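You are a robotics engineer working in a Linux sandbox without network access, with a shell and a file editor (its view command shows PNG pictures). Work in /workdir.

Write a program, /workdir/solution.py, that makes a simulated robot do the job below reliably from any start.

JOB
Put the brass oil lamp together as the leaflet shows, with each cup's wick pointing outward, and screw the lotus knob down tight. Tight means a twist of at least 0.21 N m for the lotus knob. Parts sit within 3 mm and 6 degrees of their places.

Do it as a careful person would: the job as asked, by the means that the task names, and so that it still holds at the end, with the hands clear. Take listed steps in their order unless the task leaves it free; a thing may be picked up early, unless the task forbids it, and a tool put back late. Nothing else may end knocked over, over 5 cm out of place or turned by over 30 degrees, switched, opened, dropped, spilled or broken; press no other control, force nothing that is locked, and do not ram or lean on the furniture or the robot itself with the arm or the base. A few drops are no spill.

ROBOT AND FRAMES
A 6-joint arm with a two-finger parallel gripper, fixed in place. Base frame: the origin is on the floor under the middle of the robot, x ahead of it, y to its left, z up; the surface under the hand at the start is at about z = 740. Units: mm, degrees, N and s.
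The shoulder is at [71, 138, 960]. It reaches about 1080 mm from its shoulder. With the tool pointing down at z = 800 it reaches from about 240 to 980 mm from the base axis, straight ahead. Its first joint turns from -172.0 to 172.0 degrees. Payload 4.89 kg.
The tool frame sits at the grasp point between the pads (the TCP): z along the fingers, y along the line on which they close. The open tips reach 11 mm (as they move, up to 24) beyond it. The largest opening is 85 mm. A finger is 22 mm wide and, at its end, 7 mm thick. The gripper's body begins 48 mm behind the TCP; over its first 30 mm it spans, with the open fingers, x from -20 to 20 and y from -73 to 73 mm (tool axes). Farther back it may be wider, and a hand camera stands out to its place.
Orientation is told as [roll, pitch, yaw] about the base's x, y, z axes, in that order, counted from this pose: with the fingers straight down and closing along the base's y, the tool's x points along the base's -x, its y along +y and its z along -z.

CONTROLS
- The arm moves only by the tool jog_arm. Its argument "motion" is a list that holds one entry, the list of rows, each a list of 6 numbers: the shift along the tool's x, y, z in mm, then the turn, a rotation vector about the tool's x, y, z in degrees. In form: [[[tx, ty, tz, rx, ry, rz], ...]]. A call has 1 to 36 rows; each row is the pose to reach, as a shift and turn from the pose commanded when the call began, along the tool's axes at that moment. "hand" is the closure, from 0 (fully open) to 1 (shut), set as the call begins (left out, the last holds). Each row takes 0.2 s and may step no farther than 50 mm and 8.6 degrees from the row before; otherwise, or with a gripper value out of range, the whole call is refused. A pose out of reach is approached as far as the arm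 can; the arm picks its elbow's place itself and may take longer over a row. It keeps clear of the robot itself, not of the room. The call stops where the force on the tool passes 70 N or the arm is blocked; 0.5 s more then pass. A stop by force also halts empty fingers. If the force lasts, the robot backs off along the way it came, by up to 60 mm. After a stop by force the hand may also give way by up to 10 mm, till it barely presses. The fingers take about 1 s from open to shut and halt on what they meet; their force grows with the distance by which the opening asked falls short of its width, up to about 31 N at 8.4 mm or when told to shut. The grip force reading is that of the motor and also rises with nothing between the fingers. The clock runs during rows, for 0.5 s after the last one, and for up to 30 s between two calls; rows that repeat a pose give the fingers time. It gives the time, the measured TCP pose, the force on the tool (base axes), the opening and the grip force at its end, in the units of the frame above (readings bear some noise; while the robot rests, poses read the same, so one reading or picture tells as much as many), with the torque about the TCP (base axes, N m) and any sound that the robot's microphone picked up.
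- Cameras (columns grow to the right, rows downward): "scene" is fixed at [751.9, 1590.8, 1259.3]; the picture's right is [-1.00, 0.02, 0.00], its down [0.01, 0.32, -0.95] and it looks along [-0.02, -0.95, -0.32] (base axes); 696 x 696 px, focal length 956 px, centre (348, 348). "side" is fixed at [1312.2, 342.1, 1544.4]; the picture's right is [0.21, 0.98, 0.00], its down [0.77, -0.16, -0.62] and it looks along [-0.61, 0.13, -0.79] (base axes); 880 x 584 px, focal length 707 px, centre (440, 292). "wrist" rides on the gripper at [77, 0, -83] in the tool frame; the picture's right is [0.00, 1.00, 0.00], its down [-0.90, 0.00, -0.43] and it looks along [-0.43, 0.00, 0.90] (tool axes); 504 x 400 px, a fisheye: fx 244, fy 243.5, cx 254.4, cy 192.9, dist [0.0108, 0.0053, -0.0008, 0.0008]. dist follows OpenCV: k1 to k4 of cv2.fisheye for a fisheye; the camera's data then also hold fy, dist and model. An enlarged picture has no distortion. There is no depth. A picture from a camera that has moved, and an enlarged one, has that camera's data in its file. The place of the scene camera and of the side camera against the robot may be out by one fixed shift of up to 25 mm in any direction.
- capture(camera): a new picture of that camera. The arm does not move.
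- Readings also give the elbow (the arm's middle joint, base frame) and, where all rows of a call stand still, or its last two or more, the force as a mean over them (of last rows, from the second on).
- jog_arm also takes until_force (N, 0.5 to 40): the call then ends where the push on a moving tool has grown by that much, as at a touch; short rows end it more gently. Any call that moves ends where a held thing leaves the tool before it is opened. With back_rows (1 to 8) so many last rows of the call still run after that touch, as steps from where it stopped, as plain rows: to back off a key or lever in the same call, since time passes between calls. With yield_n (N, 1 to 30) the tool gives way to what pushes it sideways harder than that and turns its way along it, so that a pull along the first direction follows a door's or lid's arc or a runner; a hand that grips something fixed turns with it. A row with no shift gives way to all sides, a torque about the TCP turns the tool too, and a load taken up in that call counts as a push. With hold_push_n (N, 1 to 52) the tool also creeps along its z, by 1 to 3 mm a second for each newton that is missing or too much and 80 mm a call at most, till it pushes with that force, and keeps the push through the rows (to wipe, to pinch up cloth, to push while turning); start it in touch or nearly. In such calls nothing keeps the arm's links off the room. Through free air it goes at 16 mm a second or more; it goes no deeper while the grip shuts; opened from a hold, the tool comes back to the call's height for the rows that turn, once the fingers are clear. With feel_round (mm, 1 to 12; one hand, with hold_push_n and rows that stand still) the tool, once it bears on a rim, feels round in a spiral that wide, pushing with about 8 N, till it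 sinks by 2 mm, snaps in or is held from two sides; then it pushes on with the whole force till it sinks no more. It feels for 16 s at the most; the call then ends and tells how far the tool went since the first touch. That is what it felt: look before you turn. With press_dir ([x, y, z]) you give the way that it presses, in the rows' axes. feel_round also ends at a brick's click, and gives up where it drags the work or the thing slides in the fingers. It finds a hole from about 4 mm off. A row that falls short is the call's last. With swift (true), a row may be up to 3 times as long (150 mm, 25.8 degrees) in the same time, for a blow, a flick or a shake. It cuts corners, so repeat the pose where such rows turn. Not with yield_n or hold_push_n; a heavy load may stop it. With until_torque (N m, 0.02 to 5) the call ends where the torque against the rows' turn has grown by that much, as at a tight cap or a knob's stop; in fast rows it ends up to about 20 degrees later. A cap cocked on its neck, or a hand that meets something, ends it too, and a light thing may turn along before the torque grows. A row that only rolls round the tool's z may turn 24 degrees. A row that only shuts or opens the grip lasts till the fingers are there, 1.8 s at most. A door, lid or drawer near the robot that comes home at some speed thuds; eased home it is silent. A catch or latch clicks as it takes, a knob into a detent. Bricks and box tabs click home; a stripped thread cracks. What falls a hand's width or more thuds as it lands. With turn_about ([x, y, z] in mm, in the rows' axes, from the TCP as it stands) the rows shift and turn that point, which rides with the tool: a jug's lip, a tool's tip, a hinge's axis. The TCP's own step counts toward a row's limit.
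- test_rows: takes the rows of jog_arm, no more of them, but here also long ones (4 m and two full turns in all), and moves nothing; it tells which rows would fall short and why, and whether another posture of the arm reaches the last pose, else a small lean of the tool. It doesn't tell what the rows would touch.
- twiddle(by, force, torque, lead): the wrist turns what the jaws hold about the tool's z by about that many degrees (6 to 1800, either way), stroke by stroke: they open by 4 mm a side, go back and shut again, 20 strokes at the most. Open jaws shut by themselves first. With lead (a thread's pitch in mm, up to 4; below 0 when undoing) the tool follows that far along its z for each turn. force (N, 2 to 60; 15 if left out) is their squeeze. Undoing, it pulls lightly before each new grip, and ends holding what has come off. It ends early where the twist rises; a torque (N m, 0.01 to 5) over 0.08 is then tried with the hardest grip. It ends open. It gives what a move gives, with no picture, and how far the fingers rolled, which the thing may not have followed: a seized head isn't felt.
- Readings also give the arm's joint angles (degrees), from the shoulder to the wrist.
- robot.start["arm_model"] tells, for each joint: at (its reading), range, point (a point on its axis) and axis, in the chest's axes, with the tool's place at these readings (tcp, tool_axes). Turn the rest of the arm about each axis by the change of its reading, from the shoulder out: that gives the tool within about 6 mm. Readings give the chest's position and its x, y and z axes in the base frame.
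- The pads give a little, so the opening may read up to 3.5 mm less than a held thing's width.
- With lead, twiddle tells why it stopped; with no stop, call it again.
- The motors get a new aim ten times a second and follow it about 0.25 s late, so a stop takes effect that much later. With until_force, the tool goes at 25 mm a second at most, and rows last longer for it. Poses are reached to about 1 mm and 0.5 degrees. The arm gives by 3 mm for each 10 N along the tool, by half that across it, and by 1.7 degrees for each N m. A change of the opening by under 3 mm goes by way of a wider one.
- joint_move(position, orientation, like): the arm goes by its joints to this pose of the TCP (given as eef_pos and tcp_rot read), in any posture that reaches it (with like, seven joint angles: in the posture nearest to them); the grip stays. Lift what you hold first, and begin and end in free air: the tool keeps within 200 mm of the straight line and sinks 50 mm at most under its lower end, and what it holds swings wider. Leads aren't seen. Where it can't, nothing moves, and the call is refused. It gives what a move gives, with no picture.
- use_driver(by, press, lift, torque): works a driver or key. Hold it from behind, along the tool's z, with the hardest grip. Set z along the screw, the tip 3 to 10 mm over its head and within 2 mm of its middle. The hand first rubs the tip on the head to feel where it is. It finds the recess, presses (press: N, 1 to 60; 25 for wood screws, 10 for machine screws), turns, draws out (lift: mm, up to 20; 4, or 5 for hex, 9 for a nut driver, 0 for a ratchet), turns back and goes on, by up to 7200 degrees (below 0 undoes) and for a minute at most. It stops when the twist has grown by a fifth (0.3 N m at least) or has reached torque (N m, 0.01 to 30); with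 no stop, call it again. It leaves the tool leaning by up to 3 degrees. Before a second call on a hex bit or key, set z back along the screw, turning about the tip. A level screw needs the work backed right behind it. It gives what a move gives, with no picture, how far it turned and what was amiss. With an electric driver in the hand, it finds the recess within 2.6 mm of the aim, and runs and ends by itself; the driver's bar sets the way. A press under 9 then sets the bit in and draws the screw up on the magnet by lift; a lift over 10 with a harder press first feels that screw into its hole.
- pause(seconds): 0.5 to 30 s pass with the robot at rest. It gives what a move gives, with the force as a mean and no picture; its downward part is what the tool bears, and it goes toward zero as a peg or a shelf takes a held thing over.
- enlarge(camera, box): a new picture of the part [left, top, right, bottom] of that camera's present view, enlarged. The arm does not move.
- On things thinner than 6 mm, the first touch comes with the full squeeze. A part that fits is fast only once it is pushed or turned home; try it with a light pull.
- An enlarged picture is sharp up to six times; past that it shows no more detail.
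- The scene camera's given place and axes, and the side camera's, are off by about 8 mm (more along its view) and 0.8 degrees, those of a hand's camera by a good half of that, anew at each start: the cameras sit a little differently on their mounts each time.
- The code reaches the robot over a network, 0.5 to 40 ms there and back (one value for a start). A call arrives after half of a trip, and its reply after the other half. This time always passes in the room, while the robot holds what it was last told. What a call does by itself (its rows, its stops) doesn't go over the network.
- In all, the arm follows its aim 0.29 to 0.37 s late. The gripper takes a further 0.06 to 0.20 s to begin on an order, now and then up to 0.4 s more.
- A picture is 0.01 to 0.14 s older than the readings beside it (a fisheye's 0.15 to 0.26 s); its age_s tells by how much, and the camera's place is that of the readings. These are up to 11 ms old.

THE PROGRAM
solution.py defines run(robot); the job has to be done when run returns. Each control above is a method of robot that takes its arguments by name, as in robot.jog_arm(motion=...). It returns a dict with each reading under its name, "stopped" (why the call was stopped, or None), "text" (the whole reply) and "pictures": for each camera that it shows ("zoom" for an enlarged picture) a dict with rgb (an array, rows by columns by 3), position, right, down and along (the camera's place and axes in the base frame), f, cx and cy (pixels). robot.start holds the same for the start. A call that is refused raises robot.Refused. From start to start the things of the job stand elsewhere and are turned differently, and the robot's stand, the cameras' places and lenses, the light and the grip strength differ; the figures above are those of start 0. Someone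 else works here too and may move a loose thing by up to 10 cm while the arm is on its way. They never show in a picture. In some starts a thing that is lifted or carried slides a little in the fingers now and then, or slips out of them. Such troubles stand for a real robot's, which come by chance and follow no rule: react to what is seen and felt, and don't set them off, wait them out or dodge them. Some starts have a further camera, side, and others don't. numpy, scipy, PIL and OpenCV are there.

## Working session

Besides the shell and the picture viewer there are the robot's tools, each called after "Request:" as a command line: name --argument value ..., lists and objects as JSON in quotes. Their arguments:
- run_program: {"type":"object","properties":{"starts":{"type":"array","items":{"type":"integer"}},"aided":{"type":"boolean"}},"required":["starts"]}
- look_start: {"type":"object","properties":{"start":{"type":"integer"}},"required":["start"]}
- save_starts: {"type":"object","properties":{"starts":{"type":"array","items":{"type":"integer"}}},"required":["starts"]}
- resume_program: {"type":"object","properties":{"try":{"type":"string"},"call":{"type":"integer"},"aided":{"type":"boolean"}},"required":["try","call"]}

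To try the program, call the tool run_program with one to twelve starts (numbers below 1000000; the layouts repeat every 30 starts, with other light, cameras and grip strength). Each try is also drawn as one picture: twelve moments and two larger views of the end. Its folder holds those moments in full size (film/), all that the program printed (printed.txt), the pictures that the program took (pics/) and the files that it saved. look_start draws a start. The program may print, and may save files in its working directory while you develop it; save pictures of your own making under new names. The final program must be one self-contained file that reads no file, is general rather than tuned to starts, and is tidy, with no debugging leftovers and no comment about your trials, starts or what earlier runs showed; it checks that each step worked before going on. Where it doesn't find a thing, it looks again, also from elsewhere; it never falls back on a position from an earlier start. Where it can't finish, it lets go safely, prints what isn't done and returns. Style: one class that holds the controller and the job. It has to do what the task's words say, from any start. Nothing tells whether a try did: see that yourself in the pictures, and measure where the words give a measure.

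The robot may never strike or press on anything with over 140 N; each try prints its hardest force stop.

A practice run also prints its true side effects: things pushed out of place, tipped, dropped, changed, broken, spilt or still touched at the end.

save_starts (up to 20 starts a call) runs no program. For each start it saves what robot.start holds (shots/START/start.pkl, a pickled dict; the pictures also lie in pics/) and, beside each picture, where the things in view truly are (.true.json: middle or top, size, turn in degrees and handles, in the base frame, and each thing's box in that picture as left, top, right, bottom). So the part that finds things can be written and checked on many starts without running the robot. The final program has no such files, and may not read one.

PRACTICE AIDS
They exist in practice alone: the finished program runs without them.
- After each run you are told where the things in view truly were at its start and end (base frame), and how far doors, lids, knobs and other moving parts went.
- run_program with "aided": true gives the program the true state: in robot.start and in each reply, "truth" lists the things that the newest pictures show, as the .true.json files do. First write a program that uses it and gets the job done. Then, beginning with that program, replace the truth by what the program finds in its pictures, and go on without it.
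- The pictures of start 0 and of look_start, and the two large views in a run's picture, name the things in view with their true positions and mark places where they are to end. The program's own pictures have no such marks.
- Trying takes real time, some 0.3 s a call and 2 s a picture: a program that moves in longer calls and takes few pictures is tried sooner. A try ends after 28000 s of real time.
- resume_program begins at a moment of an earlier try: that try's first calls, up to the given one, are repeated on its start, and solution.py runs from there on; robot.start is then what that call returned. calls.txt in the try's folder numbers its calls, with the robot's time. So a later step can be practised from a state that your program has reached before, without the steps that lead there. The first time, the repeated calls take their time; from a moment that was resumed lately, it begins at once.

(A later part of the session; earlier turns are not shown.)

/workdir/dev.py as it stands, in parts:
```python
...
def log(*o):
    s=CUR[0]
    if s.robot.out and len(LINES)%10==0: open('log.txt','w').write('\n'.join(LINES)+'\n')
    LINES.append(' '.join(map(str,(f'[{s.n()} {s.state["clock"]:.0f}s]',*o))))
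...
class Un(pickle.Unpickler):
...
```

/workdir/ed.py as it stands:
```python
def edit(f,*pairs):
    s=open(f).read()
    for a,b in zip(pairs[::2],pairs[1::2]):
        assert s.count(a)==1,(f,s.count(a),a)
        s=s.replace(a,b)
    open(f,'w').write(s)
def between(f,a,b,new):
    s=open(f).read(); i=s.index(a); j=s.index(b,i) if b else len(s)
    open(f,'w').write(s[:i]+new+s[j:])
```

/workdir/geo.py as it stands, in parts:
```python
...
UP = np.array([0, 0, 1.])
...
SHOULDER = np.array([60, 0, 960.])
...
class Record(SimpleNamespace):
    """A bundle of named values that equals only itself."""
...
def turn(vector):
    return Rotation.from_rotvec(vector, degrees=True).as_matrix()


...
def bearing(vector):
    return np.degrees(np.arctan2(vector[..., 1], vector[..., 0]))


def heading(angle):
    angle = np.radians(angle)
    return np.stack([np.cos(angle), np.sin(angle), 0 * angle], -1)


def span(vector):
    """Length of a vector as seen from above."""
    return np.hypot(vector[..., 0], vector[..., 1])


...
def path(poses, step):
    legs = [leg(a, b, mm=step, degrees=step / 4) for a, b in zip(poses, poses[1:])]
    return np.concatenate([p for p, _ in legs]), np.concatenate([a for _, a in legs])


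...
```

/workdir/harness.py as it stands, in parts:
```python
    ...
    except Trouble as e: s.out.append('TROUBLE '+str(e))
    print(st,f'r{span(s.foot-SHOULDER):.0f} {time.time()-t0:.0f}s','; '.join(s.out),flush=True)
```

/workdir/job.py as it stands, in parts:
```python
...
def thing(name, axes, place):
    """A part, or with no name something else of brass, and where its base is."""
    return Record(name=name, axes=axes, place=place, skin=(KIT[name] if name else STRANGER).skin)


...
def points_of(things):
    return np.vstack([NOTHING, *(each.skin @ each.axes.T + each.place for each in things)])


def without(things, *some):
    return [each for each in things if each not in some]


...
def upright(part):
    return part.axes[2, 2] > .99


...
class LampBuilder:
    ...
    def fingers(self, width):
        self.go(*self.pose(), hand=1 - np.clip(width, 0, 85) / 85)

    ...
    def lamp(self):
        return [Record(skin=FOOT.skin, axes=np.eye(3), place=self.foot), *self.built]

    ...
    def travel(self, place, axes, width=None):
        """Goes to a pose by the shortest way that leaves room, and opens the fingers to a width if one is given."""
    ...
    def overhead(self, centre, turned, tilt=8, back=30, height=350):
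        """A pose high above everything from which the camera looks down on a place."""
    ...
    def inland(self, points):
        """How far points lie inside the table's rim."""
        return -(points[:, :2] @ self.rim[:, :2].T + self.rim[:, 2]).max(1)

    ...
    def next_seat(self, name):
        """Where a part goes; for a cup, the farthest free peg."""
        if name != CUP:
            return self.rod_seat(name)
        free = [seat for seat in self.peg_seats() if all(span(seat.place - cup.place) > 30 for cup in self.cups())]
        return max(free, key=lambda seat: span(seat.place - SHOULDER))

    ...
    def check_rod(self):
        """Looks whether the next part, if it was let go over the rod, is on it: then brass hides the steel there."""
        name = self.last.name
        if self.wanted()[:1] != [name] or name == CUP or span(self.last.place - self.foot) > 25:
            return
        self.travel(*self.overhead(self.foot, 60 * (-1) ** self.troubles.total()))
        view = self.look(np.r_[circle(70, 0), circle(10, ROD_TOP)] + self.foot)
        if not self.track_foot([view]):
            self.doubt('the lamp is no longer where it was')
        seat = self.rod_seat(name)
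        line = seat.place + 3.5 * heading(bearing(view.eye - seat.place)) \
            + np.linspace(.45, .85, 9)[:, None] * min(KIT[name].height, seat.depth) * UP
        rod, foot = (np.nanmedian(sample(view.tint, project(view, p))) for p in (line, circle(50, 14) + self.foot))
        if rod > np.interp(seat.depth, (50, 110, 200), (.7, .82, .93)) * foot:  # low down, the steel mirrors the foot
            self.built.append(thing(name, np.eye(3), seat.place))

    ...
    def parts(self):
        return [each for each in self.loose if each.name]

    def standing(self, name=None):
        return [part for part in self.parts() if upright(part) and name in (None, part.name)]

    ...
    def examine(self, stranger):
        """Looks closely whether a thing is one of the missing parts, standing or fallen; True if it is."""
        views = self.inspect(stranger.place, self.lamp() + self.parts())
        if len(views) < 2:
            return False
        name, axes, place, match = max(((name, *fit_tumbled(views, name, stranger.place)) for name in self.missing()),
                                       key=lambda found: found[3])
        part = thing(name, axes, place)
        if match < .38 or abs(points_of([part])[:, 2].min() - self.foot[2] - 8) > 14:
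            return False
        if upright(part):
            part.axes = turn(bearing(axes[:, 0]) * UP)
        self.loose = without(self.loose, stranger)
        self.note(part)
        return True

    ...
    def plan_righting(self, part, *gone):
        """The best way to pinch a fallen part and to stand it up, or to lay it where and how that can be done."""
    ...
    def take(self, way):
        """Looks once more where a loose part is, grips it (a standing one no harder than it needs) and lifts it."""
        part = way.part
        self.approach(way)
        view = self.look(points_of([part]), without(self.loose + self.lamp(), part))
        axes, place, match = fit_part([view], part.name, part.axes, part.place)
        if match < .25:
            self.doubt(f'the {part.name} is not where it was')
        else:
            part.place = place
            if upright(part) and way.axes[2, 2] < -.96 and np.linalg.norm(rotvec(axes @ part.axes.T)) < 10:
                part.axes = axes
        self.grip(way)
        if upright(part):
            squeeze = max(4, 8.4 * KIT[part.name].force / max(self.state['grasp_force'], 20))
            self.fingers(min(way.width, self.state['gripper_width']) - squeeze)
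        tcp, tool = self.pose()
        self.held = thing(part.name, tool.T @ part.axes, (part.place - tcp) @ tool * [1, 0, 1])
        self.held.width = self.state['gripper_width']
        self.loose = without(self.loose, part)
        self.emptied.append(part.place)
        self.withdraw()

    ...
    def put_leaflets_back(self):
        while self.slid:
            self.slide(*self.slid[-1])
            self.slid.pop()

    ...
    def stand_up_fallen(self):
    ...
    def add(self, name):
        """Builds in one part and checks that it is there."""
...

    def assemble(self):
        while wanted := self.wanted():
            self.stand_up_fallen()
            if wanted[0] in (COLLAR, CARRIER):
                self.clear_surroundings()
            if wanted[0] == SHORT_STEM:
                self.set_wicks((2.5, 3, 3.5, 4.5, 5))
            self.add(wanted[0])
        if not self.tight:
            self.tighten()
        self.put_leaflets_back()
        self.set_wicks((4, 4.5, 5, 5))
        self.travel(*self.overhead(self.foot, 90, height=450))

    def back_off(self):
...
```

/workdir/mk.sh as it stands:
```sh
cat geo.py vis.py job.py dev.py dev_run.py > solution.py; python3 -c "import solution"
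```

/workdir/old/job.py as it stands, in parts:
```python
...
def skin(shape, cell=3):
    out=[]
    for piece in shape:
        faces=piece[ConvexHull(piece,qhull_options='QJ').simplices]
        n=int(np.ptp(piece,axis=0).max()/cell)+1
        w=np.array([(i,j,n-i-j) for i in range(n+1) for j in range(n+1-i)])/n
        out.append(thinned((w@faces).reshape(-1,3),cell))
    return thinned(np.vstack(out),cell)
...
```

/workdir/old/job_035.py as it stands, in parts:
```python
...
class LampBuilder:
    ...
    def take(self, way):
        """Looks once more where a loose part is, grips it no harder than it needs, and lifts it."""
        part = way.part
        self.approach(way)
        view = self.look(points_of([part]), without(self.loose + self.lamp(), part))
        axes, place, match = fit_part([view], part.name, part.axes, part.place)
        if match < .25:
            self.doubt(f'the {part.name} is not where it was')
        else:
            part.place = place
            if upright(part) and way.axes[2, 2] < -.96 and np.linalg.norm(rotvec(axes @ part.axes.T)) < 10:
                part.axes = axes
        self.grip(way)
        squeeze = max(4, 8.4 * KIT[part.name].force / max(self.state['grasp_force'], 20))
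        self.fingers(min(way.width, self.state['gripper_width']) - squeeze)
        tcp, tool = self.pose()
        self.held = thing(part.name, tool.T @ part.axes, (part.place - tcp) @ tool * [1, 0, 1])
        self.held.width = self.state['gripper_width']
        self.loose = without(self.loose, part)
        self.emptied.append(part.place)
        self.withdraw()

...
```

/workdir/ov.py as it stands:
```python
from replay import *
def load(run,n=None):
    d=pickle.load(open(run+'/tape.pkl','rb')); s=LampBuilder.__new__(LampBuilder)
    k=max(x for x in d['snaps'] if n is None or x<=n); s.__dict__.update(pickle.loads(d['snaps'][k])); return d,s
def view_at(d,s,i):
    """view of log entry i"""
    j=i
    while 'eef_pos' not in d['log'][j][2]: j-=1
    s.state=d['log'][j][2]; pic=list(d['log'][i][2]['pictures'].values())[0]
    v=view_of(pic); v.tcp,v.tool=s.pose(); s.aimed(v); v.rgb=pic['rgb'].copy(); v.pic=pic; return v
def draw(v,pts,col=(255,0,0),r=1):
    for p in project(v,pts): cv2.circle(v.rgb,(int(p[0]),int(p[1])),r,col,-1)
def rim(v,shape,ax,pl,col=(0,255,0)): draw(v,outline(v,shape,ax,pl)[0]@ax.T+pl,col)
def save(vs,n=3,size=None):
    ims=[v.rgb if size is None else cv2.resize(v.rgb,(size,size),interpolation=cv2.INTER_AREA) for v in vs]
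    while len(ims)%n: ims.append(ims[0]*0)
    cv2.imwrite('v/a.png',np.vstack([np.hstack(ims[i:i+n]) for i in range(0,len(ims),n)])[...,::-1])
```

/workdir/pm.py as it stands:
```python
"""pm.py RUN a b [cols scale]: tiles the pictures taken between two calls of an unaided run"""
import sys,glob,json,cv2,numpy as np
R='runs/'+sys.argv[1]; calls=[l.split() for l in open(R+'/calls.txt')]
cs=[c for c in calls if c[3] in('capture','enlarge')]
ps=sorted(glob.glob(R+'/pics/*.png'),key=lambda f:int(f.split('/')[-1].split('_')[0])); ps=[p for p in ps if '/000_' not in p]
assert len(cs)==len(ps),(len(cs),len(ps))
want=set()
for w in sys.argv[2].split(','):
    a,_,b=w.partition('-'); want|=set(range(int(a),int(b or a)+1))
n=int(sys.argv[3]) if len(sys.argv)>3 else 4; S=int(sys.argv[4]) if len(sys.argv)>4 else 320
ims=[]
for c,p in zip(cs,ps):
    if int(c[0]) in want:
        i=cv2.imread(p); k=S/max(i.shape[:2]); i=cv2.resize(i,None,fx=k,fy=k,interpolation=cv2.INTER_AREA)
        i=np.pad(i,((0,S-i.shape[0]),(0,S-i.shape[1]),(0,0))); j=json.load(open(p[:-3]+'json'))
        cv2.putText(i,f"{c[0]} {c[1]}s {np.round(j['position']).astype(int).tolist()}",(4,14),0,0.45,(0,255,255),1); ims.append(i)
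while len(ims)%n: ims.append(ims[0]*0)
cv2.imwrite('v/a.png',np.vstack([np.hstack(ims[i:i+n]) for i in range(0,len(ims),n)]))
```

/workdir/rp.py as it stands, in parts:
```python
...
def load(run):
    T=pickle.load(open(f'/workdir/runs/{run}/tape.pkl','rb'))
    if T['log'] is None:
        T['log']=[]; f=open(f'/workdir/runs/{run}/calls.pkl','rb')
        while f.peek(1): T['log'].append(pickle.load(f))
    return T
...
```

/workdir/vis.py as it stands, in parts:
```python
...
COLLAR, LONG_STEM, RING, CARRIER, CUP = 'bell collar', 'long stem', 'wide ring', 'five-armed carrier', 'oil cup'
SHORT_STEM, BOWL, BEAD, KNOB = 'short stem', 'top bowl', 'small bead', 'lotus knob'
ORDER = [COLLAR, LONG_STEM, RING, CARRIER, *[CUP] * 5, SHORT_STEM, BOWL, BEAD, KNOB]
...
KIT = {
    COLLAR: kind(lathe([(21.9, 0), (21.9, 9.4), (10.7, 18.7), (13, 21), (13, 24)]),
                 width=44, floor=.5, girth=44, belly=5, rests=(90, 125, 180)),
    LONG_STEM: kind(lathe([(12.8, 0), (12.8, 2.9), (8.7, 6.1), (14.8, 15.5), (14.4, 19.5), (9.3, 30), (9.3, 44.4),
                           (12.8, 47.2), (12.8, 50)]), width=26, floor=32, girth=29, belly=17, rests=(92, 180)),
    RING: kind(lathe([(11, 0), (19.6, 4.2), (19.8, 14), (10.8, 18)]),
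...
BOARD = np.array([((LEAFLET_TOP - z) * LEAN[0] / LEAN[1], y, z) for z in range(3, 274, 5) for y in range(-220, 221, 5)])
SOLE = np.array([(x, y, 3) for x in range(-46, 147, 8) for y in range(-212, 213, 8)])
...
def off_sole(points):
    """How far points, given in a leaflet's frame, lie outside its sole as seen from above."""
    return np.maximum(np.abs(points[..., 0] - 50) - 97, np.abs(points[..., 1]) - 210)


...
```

View /workdir/v/a.png

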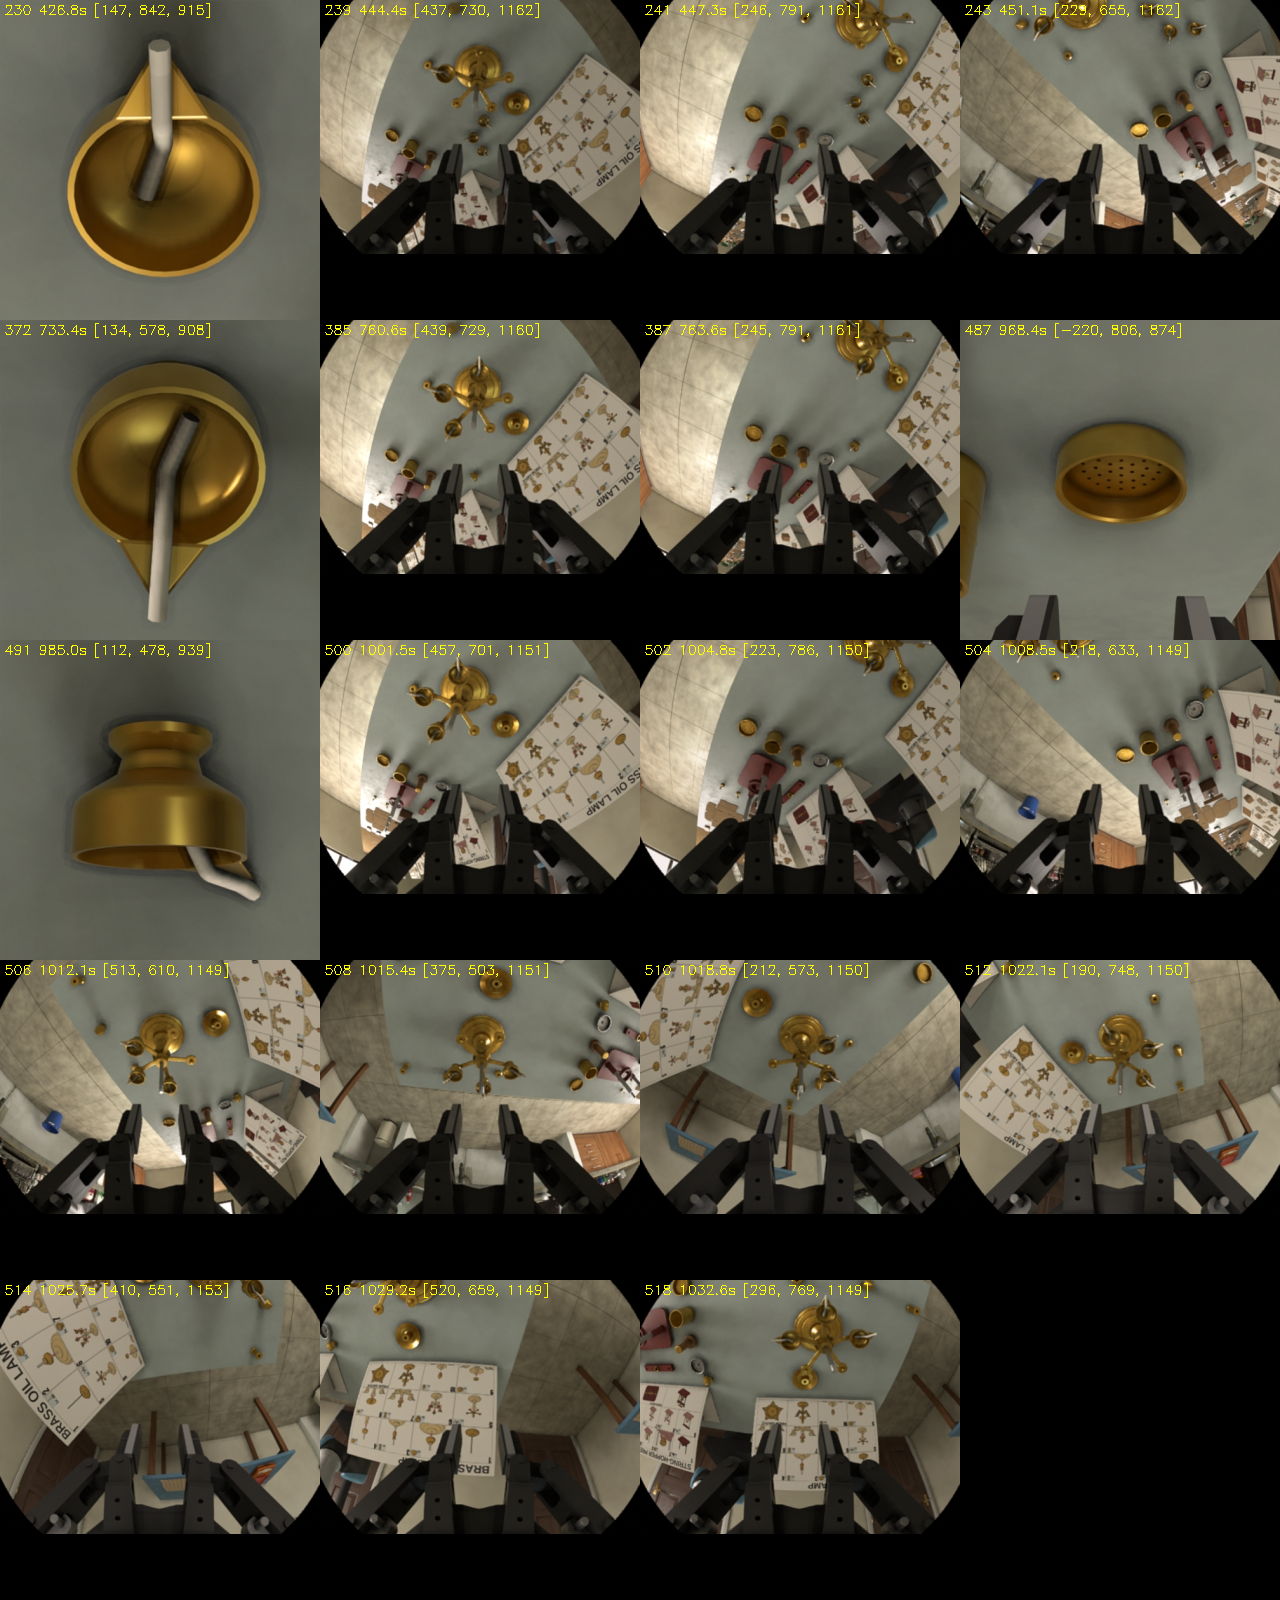

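```bash
cd /workdir; cat slides.py | head -30; cat > t53.py <<'E'
import pickle,glob,os,re,sys,numpy as np,rp,json
for r in sorted(glob.glob('runs/03[1-5]_*')):
    if not os.path.exists(r+'/log.txt') or not os.path.exists(r+'/tape.pkl'): continue
    L=open(r+'/log.txt').read().split('\n')
    if not any('slipped' in l for l in L): continue
    T=rp.load(os.path.basename(r)); log=T['log']; name=None
    for l in L:
        m=re.match(r'\[(\d+) \d+s\] (\w+) (.*)',l)
        if not m: continue
        n=int(m[1])
        if m[2]=='take': name=m[3].split(' [')[0]; at=np.array(json.loads('['+m[3].split(' [')[1].split(']')[0]+']')); fallen='FALLEN' in l; n0=n
        if m[2]=='TROUBLE' and name and log[n-1][0]=='jog_arm' and log[n-1][2]['grasp_force']<3 and log[n-2][2].get('grasp_force',9)>=3:
            e=np.array(log[n-1][2]['eef_pos']); k=max(i for i in range(n0,n) if log[i][1].get('hand')==1)
            g=np.array(log[k][2]['eef_pos']); drop=at+e-g
            after=[t for _,_,x in log[n:n+40] for t in x.get('truth') or [] if t['name']==name]
            before=[t for _,_,x in log[:n0] for t in x.get('truth') or [] if t['name']==name][-60:]
            new=[t for t in after if name!='oil cup' or all(np.linalg.norm(np.array(t['centre'])-b['centre'])>3 for b in before)] 
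            t=new[-1] if new else None
            print(r[5:],name,'FALLEN'*fallen,'height',int(drop[2]-740),'moved',int(np.hypot(*(e-g)[:2])),'->',t and (int(np.hypot(*(np.array(t['centre'])-drop)[:2])),t['centre'][2],t['tilt']),repr(log[n-1][2]['stopped'])[:50]); name=None
    del T,log
E
timeout 550 python3 t53.py
```

```text
"""steps in the truth of the held thing relative to the tool"""
from ov import *
for run in sys.argv[1:]:
    d=pickle.load(open(run+'/tape.pkl','rb')); s=LampBuilder.__new__(LampBuilder); prev=None; o=[]; moved=0; pp=None; t0=None; T=0
    for i,(n,k,r) in enumerate(d['log']):
        if n!='jog_arm': continue
        s.state=r; tcp,tool=s.pose()
        if 'left the tool' in (r['stopped'] or ''): o.append(f"{i+1}:SLIP z{tcp[2]:.0f} {r['stopped'][11:17]}")
        if r['grasp_force']<12 or r['gripper_width']<5 or k.get('hand',1)<1: prev=None; pp=None; continue
        ts=[t for t in r['truth'] if t['name'] in KIT and np.linalg.norm(tcp+22*tool[:,2]-t['centre'])<32]
        if not ts: continue
        t=min(ts,key=lambda t:np.linalg.norm(tcp+22*tool[:,2]-t['centre'])); rel=(np.array(t['centre'])-tcp)@tool
        if prev is not None:
            moved+=np.linalg.norm(tcp-pp); T+=r['clock']-t0
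            if np.linalg.norm(rel-prev)>1.9: o.append(f"{i+1}:{t['name'][-5:]} {np.round(rel-prev).astype(int).tolist()} move{np.round([span(tcp-pp),tcp[2]-pp[2]]).astype(int).tolist()}")
        prev,pp,t0=rel,tcp,r['clock']
    print(run[5:],'grip',round(max(r.get('grasp_force',0) for n,k,r in d['log'])),f'{moved:.0f}mm {T:.0f}s','; '.join(o))
032_start34 small bead  height 58 moved 3 -> (56, 747.0, 180) None
033_start43 top bowl  height 58 moved 0 -> (14, 753.0, 0) None
033_start51 wide ring  height 61 moved 0 -> (1460, 9.0, 0) None
034_start57 five-armed carrier  height 51 moved 1 -> (5, 751.0, 0) 'stopped in row 1: the held thing left the tool; t
034_start57 five-armed carrier  height 55 moved 1 -> (10, 751.0, 0) 'stopped in row 2: the held thing left the tool; t
034_start57 five-armed carrier  height 58 moved 1 -> (11, 751.0, 0) 'stopped in row 2: the held thing left the tool; t
034_start73 bell collar  height 67 moved 0 -> (1, 752.0, 0) 'stopped in row 3: the held thing left the tool; t
035_start69 wide ring  height 239 moved 58 -> (146, 9.0, 0) 'stopped in row 6: the held thing left the tool; t
035_start70 short stem  height 59 moved 2 -> (74, 751.0, 90) 'stopped in row 2: the held thing left the tool; t
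035_start70 short stem FALLEN height 72 moved 1 -> (32, 758.0, 0) 'stopped in row 2: the held thing left the tool; t
```

```bash
cd /workdir; R=runs/037_start104; grep -n pause $R/calls.txt | tr '\n' ';'; echo; awk '$1>=138 && $1<=165' $R/calls.txt | tr '\n' ';'; echo; for n in $(grep pause $R/calls.txt | cut -d' ' -f1); do awk -v n=$n '$1>=n-22 && $1<=n+32' $R/calls.txt | cut -d' ' -f1,2,4 | sed 's/jog_arm/j/' | tr '\n' ';'; echo; echo; done
```

```text
134:134 233.4 s pause;250:250 474.8 s pause;
138 247.2 s jog_arm;139 247.2 s capture;140 250.1 s jog_arm;141 250.1 s capture;142 253.7 s jog_arm;143 253.7 s capture;144 256.8 s jog_arm;145 256.9 s capture;146 260.2 s jog_arm;147 260.2 s capture;148 263.6 s jog_arm;149 263.6 s capture;150 267.0 s jog_arm;151 267.0 s capture;152 270.1 s jog_arm;153 270.2 s capture;154 273.7 s jog_arm;155 273.7 s capture;156 276.7 s jog_arm;157 276.7 s capture;158 280.0 s jog_arm;159 280.1 s enlarge;160 280.1 s enlarge;161 280.2 s enlarge;162 280.2 s enlarge;163 280.3 s enlarge;164 280.4 s enlarge;165 283.9 s jog_arm;
112 179.4 enlarge;113 179.5 enlarge;114 179.6 enlarge;115 179.7 enlarge;116 182.7 j;117 182.7 enlarge;118 182.8 enlarge;119 182.9 enlarge;120 182.9 enlarge;121 186.4 j;122 186.4 enlarge;123 186.5 enlarge;124 191.8 j;125 191.8 enlarge;126 197.2 j;127 197.3 enlarge;128 219.6 j;129 223.6 j;130 225.8 j;131 225.9 enlarge;132 229.2 j;133 230.9 j;134 233.4 pause;135 234.4 j;136 239.9 j;137 243.9 j;138 247.2 j;139 247.2 capture;140 250.1 j;141 250.1 capture;142 253.7 j;143 253.7 capture;144 256.8 j;145 256.9 capture;146 260.2 j;147 260.2 capture;148 263.6 j;149 263.6 capture;150 267.0 j;151 267.0 capture;152 270.1 j;153 270.2 capture;154 273.7 j;155 273.7 capture;156 276.7 j;157 276.7 capture;158 280.0 j;159 280.1 enlarge;160 280.1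 enlarge;161 280.2 enlarge;162 280.2 enlarge;163 280.3 enlarge;164 280.4 enlarge;165 283.9 j;166 283.9 enlarge;

228 422.4 j;229 424.0 j;230 425.2 j;231 435.9 j;232 435.9 enlarge;233 439.6 j;234 441.0 j;235 443.0 j;236 443.9 j;237 445.7 j;238 448.7 j;239 449.5 j;240 451.9 j;241 452.0 enlarge;242 453.5 j;243 456.3 j;244 464.6 j;245 466.5 j;246 467.7 j;247 469.7 j;248 472.2 j;249 472.2 enlarge;250 474.8 pause;251 480.4 j;252 483.2 j;253 483.2 capture;254 486.1 j;255 486.2 capture;256 489.9 j;257 489.9 capture;258 493.0 j;259 493.0 capture;260 496.4 j;261 496.4 capture;262 499.8 j;263 499.8 capture;264 503.1 j;265 503.1 capture;266 506.3 j;267 506.3 capture;268 509.8 j;269 509.8 capture;270 512.8 j;271 512.8 capture;272 518.3 j;273 521.1 j;274 521.2 enlarge;275 527.1 j;276 529.7 j;277 529.7 enlarge;278 529.8 enlarge;279 529.9 enlarge;280 530.0 enlarge;281 530.0 enlarge;282 533.6 j;
```

```bash
cd /workdir; python3 pm.py 037_start104 131,232,241,249,274 3 420
```

```text
(no output)
```

View /workdir/v/a.png

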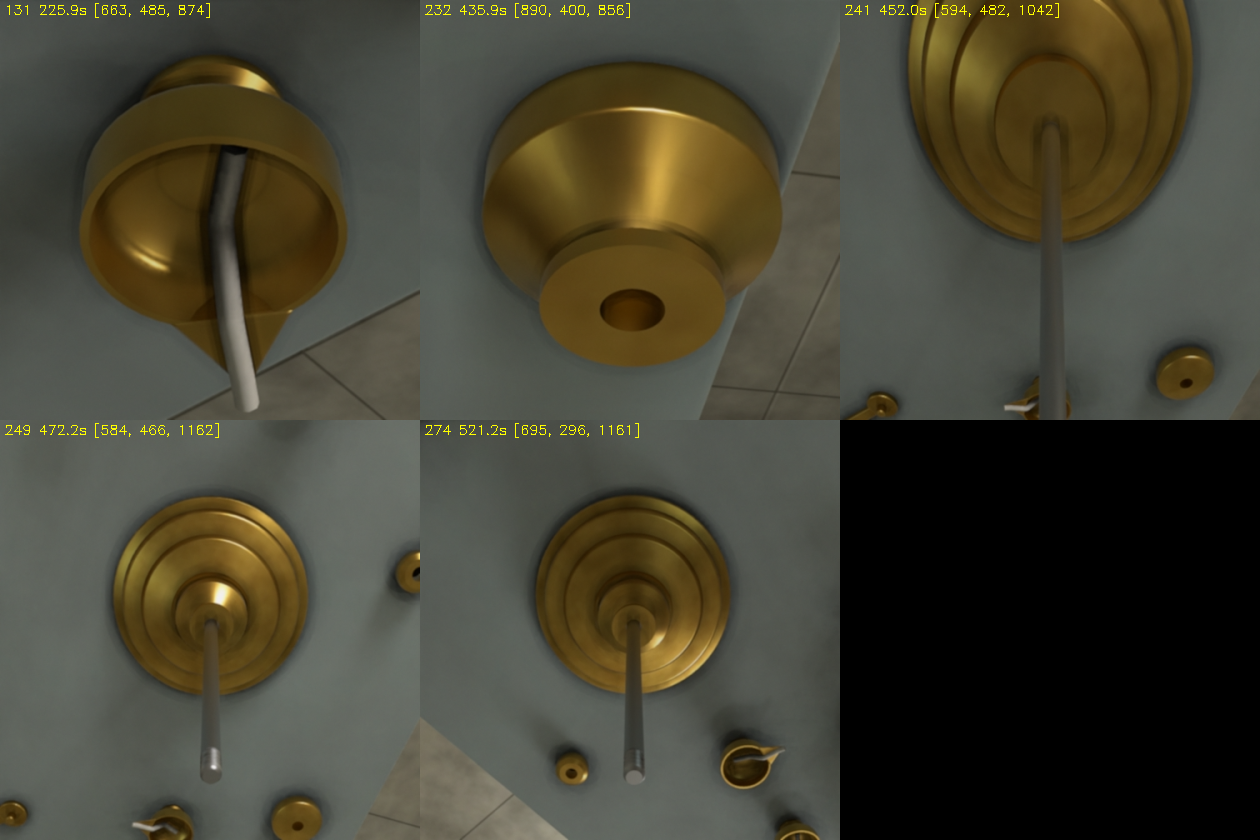

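```bash
cd /workdir; R=runs/037_start103; grep -n pause $R/calls.txt | tr '\n' ';'; echo; for n in $(grep pause $R/calls.txt | cut -d' ' -f1); do awk -v n=$n '$1>=n-14 && $1<=n+3' $R/calls.txt | cut -d' ' -f1,2,4 | sed 's/jog_arm/j/' | tr '\n' ';'; echo; echo; done
```

```text
207:207 422.4 s pause;275:275 528.1 s pause;415:415 786.5 s pause;547:547 1046.5 s pause;746:746 1414.5 s pause;
193 388.4 j;194 393.8 j;195 395.9 j;196 397.2 j;197 398.9 j;198 402.2 j;199 402.3 enlarge;200 410.7 j;201 410.7 enlarge;202 414.0 j;203 415.5 j;204 416.8 j;205 417.7 j;206 419.8 j;207 422.4 pause;208 423.6 j;209 424.6 j;210 428.6 j;

261 494.4 enlarge;262 498.1 j;263 498.1 enlarge;264 501.2 j;265 502.3 j;266 506.2 j;267 506.3 enlarge;268 510.7 j;269 510.7 enlarge;270 519.1 j;271 519.1 enlarge;272 522.5 j;273 524.0 j;274 525.5 j;275 528.1 pause;276 529.4 j;277 530.5 j;278 536.0 j;

401 759.5 j;402 760.6 j;403 762.5 j;404 763.4 j;405 765.1 j;406 765.1 enlarge;407 771.5 j;408 774.2 j;409 774.2 enlarge;410 777.7 j;411 779.2 j;412 780.5 j;413 782.0 j;414 784.0 j;415 786.5 pause;416 787.5 j;417 792.9 j;418 795.6 j;

533 1017.0 j;534 1018.3 j;535 1019.9 j;536 1021.0 j;537 1026.4 j;538 1029.9 j;539 1029.9 enlarge;540 1034.2 j;541 1034.3 enlarge;542 1037.6 j;543 1039.1 j;544 1040.4 j;545 1042.0 j;546 1044.0 j;547 1046.5 pause;548 1047.4 j;549 1051.2 j;550 1051.3 capture;

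732 1388.0 j;733 1389.4 j;734 1391.5 j;735 1393.3 j;736 1394.4 j;737 1396.6 j;738 1396.6 enlarge;739 1401.7 j;740 1401.8 enlarge;741 1406.1 j;742 1407.6 j;743 1408.9 j;744 1409.8 j;745 1412.0 j;746 1414.5 pause;747 1415.5 j;748 1419.8 j;749 1419.9 capture;
```

```bash
cd /workdir; python3 pm.py 037_start103 201,258-271,330-345 4 320
```

```text
(no output)
```

View /workdir/v/a.png

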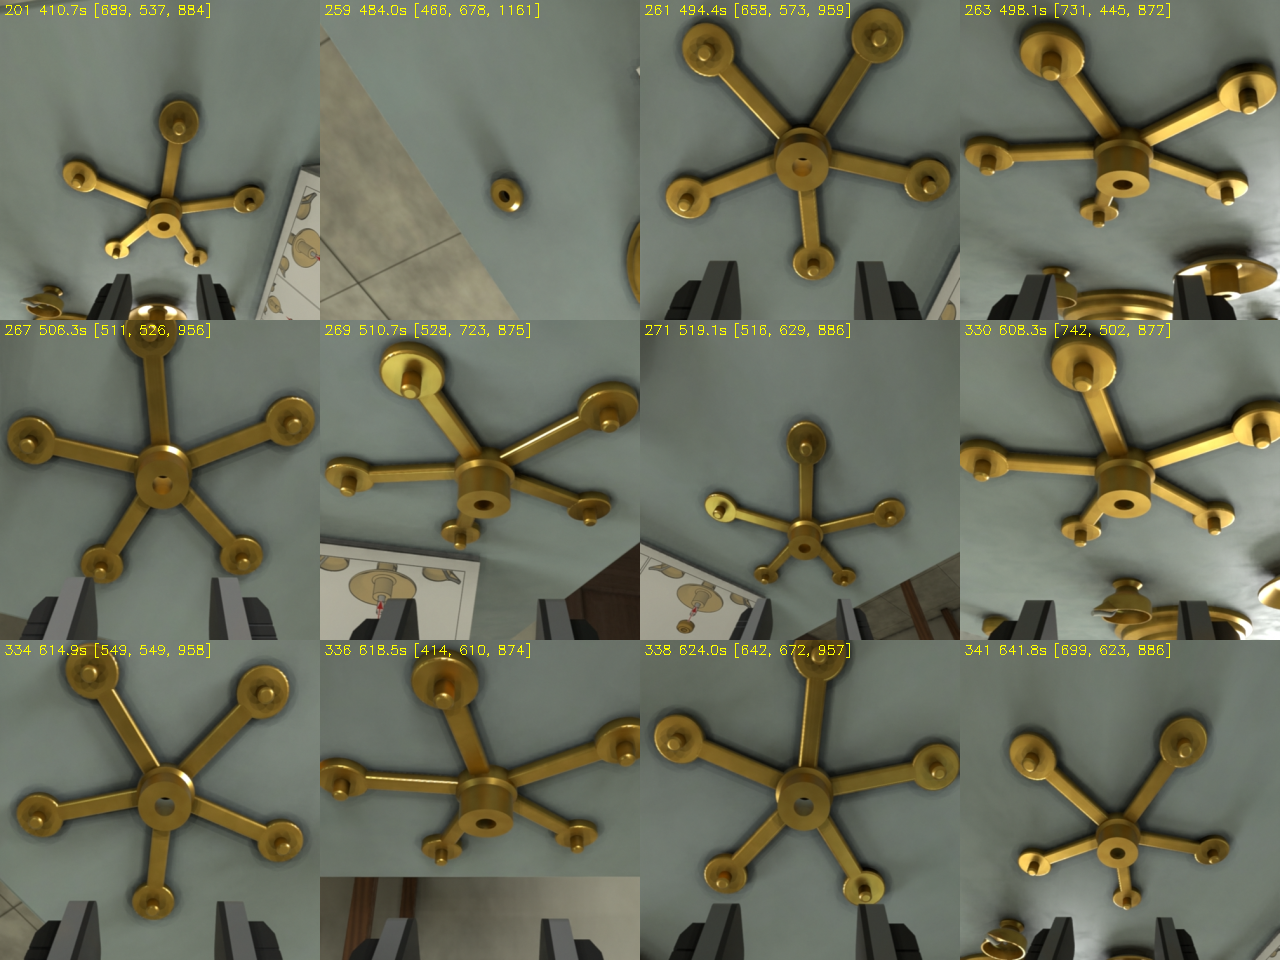

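```bash
cd /workdir; grep -h -E "take five" runs/03[1-5]_*/log.txt | sed -E 's/.*carrier \[[^]]*\] //' | cut -c1-60 | sort | uniq -c | sort -rn | head -8; for r in runs/03[1-5]_*; do [ -f $r/log.txt ] && grep -A1 -E "take five" $r/log.txt | grep seen | sed -E "s|.*dyaw|${r#runs/}|"; done; grep -h TROUBLE runs/03[1-5]_*/log.txt | sed -E "s/.*\(\(([0-9]+), '([^']*)'\), [0-9]+\)\].*/\2/" | sort | uniq -c | sort -rn
```

```text
      3 room 1.0 tilt 20.0 yaw -216.0 
      3 room 1.0 tilt 20.0 yaw -204.0 
      2 room 1.0 tilt 20.0 yaw 90.0 
      2 room 1.0 tilt 20.0 yaw 12.0 
      2 room 1.0 tilt 20.0 yaw -30.0 
      2 room 1.0 tilt 20.0 yaw -234.0 
      2 room 1.0 tilt 20.0 yaw -222.0 
      2 room 1.0 tilt 20.0 yaw -108.0 
031_start20 -0.0 grip 26.4 [1.7, 0.5, 0.4]
031_start24 -0.0 grip 26.5 [1.1, -0.1, 0.5]
031_start25 0.0 grip 26.2 [-0.6, -0.7, -0.1]
031_start26 0.1 grip 25.0 [-0.5, -0.7, 1.6]
031_start27 -0.0 grip 24.9 [-0.2, 0.1, 0.9]
031_start28 0.1 grip 26.5 [0.3, 0.7, -0.6]
031_start29 0.0 grip 26.3 [-0.2, 0.8, 0.5]
031_start5 0.0 grip 25.8 [0.4, -2.3, 0.2]
032_start34 -0.1 grip 26.1 [-1.0, 0.1, 0.6]
032_start36 -0.1 grip 25.7 [-0.5, -0.6, -0.8]
032_start48 -0.1 grip 25.6 [-0.6, 1.2, 1.9]
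033_start32 -0.0 grip 25.7 [0.1, 0.9, 1.1]
033_start38 0.0 grip 24.9 [-0.1, 0.1, 0.1]
033_start42 -0.0 grip 25.8 [0.7, 0.0, 0.5]
033_start43 0.0 grip 25.8 [0.3, -0.3, 0.9]
033_start49 0.1 grip 25.9 [0.0, 0.2, 0.3]
033_start52 -0.1 grip 25.0 [1.3, 0.1, 0.1]
034_start33 -0.0 grip 25.7 [-0.2, -0.4, -0.6] held 24.9 23.6
034_start45 0.0 grip 26.6 [0.6, -0.4, 0.2] held 26.6 19.5
034_start51 0.0 grip 24.8 [-0.5, 0.5, 1.3] held 24.6 25.0
034_start57 0.1 grip 24.6 [-0.7, 0.3, 1.0] held 22.5 7.5
034_start57 -0.0 grip 25.3 [-0.8, -0.7, 0.6]
034_start57 -0.1 grip 25.7 [1.6, 0.7, 0.1]
034_start57 -0.0 grip 24.4 [-0.4, 0.0, 1.5]
034_start61 -0.1 grip 24.4 [-0.3, -1.3, 1.6] held 24.4 20.2
034_start64 0.0 grip 25.3 [-0.1, -0.6, 0.8] held 25.3 23.7
034_start73 0.0 grip 24.8 [-0.3, 0.2, -0.8] held 24.8 20.4
035_start57 0.0 grip 0.1 [-0.2, 0.7, 0.1]
035_start57 0.0 grip 25.3 [-0.4, -0.3, -0.9] held 23.4 24.0
035_start60 0.1 grip 25.9 [-0.4, -0.4, 0.3] held 25.9 29.3
035_start67 -0.1 grip 26.2 [-0.3, 0.7, -0.4] held 26.2 23.8
035_start70 0.1 grip 25.6 [0.4, 0.2, 0.4] held 24.4 29.8
035_start76 27.0
035_start76 -0.1 grip 26.0 [-0.1, 0.1, 0.3] held 26.0 38.9
035_start77 0.0 grip 25.8 [-0.6, -0.7, 0.4] held 25.8 42.8
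      5 the wide ring was not found
      4 the five-armed carrier slipped out of the fingers
      4 the arm has no free way
      4 the arm fell short
      2 the wide ring slipped out of the fingers
      2 the small bead slipped out of the fingers
      2 the short stem slipped out of the fingers
      2 the oil cup slipped out of the fingers
      2 the fingers did not close on the oil cup
      2 the bell collar is not where it was
      1 the wide ring is not where it was
      1 the wide ring is not on the lamp
      1 the top bowl slipped out of the fingers
      1 the oil cup is not where it was
      1 the oil cup has fallen over
      1 the lotus knob is not where it was
      1 the five-armed carrier is not where it was
      1 the fingers did not close on the five-armed carrier
      1 the fingers did not close on the bell collar
      1 the bell collar slipped out of the fingers
```

```bash
cd /workdir; python3 pm.py 037_start102 550-600 6 250
```

```text
(no output)
```

View /workdir/v/a.png

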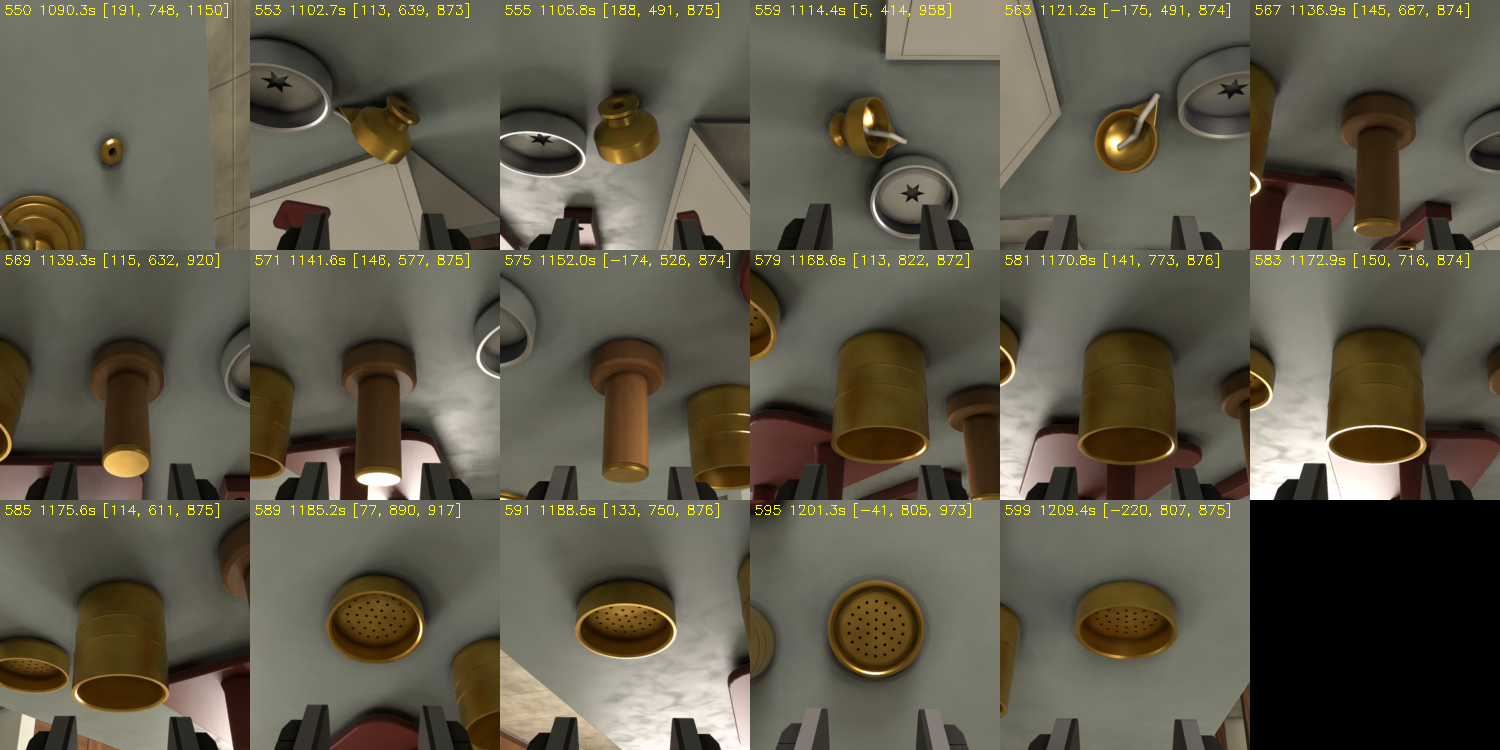

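```bash
cd /workdir; nproc; free -g | head -2; python3 - <<'E'
from ed import edit
edit('job.py',
"""        if upright(part):
            squeeze = max(4, 8.4 * KIT[part.name].force / max(self.state['grasp_force'], 20))
            self.fingers(min(way.width, self.state['gripper_width']) - squeeze)
""","""        lever = 0 if upright(part) else abs(kind.belly - kind.skin[:, 2].mean())
        squeeze = max(4, 8.4 * (kind.force + 2 * lever) / max(self.state['grasp_force'], 20))
        self.fingers(min(way.width, self.state['gripper_width']) - squeeze)
""",
"""grips it (a standing one no harder than it needs) and lifts it.\"\"\"
        part = way.part
""","""grips it no harder than it needs, and lifts it.\"\"\"
        part, kind = way.part, KIT[way.part.name]
""",
"self.overhead(self.foot, 60 * (-1) ** self.troubles.total())","self.overhead(self.foot, (60, -60, 0, 110, -110)[self.troubles.total() % 5])",
"""        self.travel(*self.overhead(self.foot, 90, height=450))
""","""        self.retreat()
""",
"""    def assemble(self):
""","""    def retreat(self):
        self.travel(*self.overhead(self.foot, 90, height=450))

    def assemble(self):
""",
"""            self.put_leaflets_back()
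        print(""","""            self.put_leaflets_back()
            if self.surveyed:
                self.retreat()
        print(""")
E
cat replay.py | head -20; cat summ2.py | head -20; python3 -c "
import pickle; print(sorted(pickle.load(open('v/clouds2.pkl','rb'))))"
```

```text
2
               total        used        free      shared  buff/cache   available
Mem:               3           0           3           0           0           3
import pickle,sys,numpy as np
exec(open('geo.py').read()+open('vis.py').read()+open('job.py').read())
class Replay:
    Refused=Exception
    def __init__(s,d): s.start=d['start']; s.log=d['log']; s.i=0
    def __getattr__(s,n):
        def call(**k):
            m,_,r=s.log[s.i]; s.i+=1
            assert m==n,(s.i,m,n)
            return r
        return call
def origin(t):
    c=np.array(t['centre']); c[2]=t['foot_top_z'][0]
    if t['name']==CARRIER: c-=6*heading(t['yaw']-90)
    if t['name']==CUP: c-=6.5*heading(t['yaw'])
    return c
if __name__=='__main__':
  for run in sys.argv[1:]:
    d=pickle.load(open(run+'/tape.pkl','rb')); s=LampBuilder(Replay(d))
    try: s.survey()
import pickle,json,glob,os
import numpy as np, cv2
def things(s):
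    th={}
    for f in glob.glob(f'shots/{s}/pics/*.true.json'):
        for t in json.load(open(f))['things']:
            th[(t['name'],tuple(t['centre']))]=t
    return list(th.values())
if __name__=='__main__':
  tiles=[]
  for s in sorted(int(x) for x in os.listdir('shots')):
    th=things(s)
    d=pickle.load(open(f'shots/{s}/start.pkl','rb'))
    r=lambda t: np.hypot(t['centre'][0]-60,t['centre'][1])
    P=[t for t in th if t['name'] in 'bell collar,five-armed carrier,long stem,lotus knob,oil cup,short stem,small bead,top bowl,wide ring'.split(',')]
    f=[t for t in th if t['name']=='lamp foot'][0]
    allp=P+[f]
    gap=min((np.hypot(*(np.array(a['centre'])-b['centre'])[:2]),a['name'],b['name']) for i,a in enumerate(allp) for b in allp[:i])
    print(s,len(P),'foot',round(r(f)),'far:',[(t['name'],round(r(t))) for t in P if r(t)>890],'min',round(min(map(r,P))),'gap',round(gap[0]),set(t['tilt'] for t in P),set(t['foot_top_z'][0] for t in P))
['024_start1', '024_start17', '024_start2', '025_start0', '025_start10', '025_start11', '025_start14', '025_start16', '025_start5', '025_start7', '025_start9']
```

```bash
cd /workdir; sh mk.sh; cat > t54.py <<'E'
import pickle,glob,os,re,io,solution as S
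out={}
for r in sorted(glob.glob('runs/03[1-5]_*')):
    if not os.path.exists(r+'/tape.pkl'): continue
    st=int(r.split('start')[1])%30; L=open(r+'/log.txt').read(); m=re.search(r'\[(\d+) \d+s\] stock \d+ missing \[\]',L)
    if not m or st==22 and '032' in r: continue
    T=pickle.load(open(r+'/tape.pkl','rb')); d=S.Un(io.BytesIO(T['snaps'][int(m[1])])).load()
    if d['built']: continue
    out[st]=dict(foot=d['foot'],rim=d['rim'],cloud=d['cloud'],clutter=d['clutter'],leaflets=[(l.axes,l.place) for l in d['leaflets']],loose=[(p.name,p.axes,p.place) for p in d['loose']])
pickle.dump(out,open('v/worlds.pkl','wb')); print(sorted(out))
E
python3 t54.py
cat > mc.py <<'E'
"""offline Monte-Carlo: a part falls somewhere; can the planner recover it?  mc.py first last"""
import time
from harness import *
import replay
W=pickle.load(open('v/worlds.pkl','rb'))
class MC(Sim):
    def __init__(s,st):
        w=W[st]; s.foot=w['foot']; s.rim=w['rim']; s.cloud=w['cloud']; s.clutter=w['clutter']; s.slid=[]
        s.leaflets=[Record(name='leaflet',axes=a,place=p,skin=np.r_[BOARD,SOLE]) for a,p in w['leaflets']]
        s.loose=[thing(*x) for x in w['loose']]
        s.built=[]; s.held=None; s.last=None; s.emptied=[]; s.troubles=Counter(); s.tight=False; s.level=None; s.out=[]
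        s.p=s.overhead(s.foot,0); s.state={'gripper_width':85}
    def put(s,seat,axes): s.down=thing(s.held.name,axes,seat.place); super().put(seat,axes)
    def carried(s): return LampBuilder.carried(s)
    def examine(s,stranger):
        p=s.down; k=KIT[p.name]; tilt=np.degrees(np.arccos(np.clip(p.axes[2,2],-1,1)))
        to=0 if tilt<k.steady else min(k.rests,key=lambda r:abs(r-tilt))
        axes=turn((to-tilt)*heading(bearing(p.axes[:,2])+90))@p.axes
        s.loose=without(s.loose,stranger)+[laid(p.name,axes,stranger.place)]; s.out.append(f'->{to}')
def laid(name,axes,at):
    pts=KIT[name].skin@axes.T
    return thing(name,axes,at-np.r_[pts.mean(0)[:2],pts[:,2].min()])
def case(seed):
    g=np.random.default_rng(seed); st=g.choice(sorted(W)); s=MC(st); k=g.integers(13)
    for name in ORDER[:k+1]:
        part=s.standing(name)[g.integers(len(s.standing(name)))]; s.loose=without(s.loose,part); s.emptied.append(part.place); seat=s.next_seat(name)
        if len(s.built)<k: s.built.append(thing(name,turn((seat.yaw or 0)*UP),seat.place))
    others=cKDTree(np.r_[points_of(s.loose+s.lamp()+s.leaflets),s.clutter]); kind=KIT[name]
    while 1:
        share=0 if g.random()<.5 else g.random()
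        at=part.place+share*(s.foot-part.place)+g.normal(0,45+45*share,3); at[2]=s.foot[2]
        tilt=0 if g.random()<(.85 if name in(CARRIER,BOWL) else .3) else g.choice(kind.rests)
        p=laid(name,turn(g.uniform(0,360)*UP)@turn([tilt,0,0])@turn(g.uniform(0,360)*UP),at)
        if s.inland(at[None])[0]>10 and others.query(points_of([p]))[0].min()>2 and span(at-s.foot)>70 and all(off_sole((at-l.place)@l.axes)>0 for l in s.leaflets): break
    s.loose.append(p); s.info=f"{seed} L{st} {name} t{tilt} r{span(at-SHOULDER):.0f} foot{span(at-s.foot):.0f} "+' '.join(f'{n}{cKDTree(x).query(points_of([p]))[0].min():.0f}' for n,x in(('cl',s.clutter),('pa',points_of(s.loose[:-1])),('le',points_of(s.leaflets))) if len(x) and cKDTree(x).query(points_of([p]))[0].min()<45)
    return s,p
def recover(s,p):
    name=p.name
    for _ in range(2):
        s.stand_up_fallen()
    if without(s.parts(),*s.standing()): return f'STUCK {s.plan_righting(without(s.parts(),*s.standing())[0]).room:.1f}'
    if name==CUP:
        while len(s.standing(CUP))>1: s.loose=without(s.loose,s.standing(CUP)[0])
    s.add(name); return 'ok'
if __name__=='__main__':
  for seed in (range(*map(int,sys.argv[1].split('-'))) if '-' in sys.argv[1] else map(int,sys.argv[1].split(','))):
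    s,p=case(seed); t0=time.time()
    try: r=recover(s,p)
    except Trouble as e: r='TROUBLE '+str(e)
    print(s.info,'=>',r,f'{time.time()-t0:.0f}s','|','; '.join(s.out),flush=True)
E
export OMP_NUM_THREADS=1 OPENBLAS_NUM_THREADS=1; (timeout 500 python3 mc.py 0-150 > v/mc0.txt 2>&1 &); timeout 500 python3 mc.py 150-300 > v/mc1.txt 2>&1; cat v/mc0.txt v/mc1.txt | wc -l; cat v/mc0.txt v/mc1.txt | grep -v '=> ok' | cut -c1-170
```

```text
[0, 1, 2, 3, 4, 5, 6, 7, 8, 9, 10, 12, 13, 15, 16, 17, 18, 19, 20, 21, 22, 24, 25, 26, 27, 28, 29]
86
1 L13 oil cup t180 r866 foot123 pa29 => TROUBLE the arm has no free way 34s | SLIDE [ 0. 60.] 0 pinch 0 inland 129
10 L22 lotus knob t88 r630 foot121  => STUCK -9.0 2s | 
30 L2 five-armed carrier t180 r730 foot247 pa5 => STUCK 2.0 53s | aside five-armed carrier 45; ->180; aside five-armed carrier 1; ->180; aside five-armed carrier 1; ->180
151 L21 oil cup t180 r721 foot84  => STUCK -9.0 4s | 
188 L12 long stem t92 r951 foot224 pa25 => STUCK -9.0 1s | 
```

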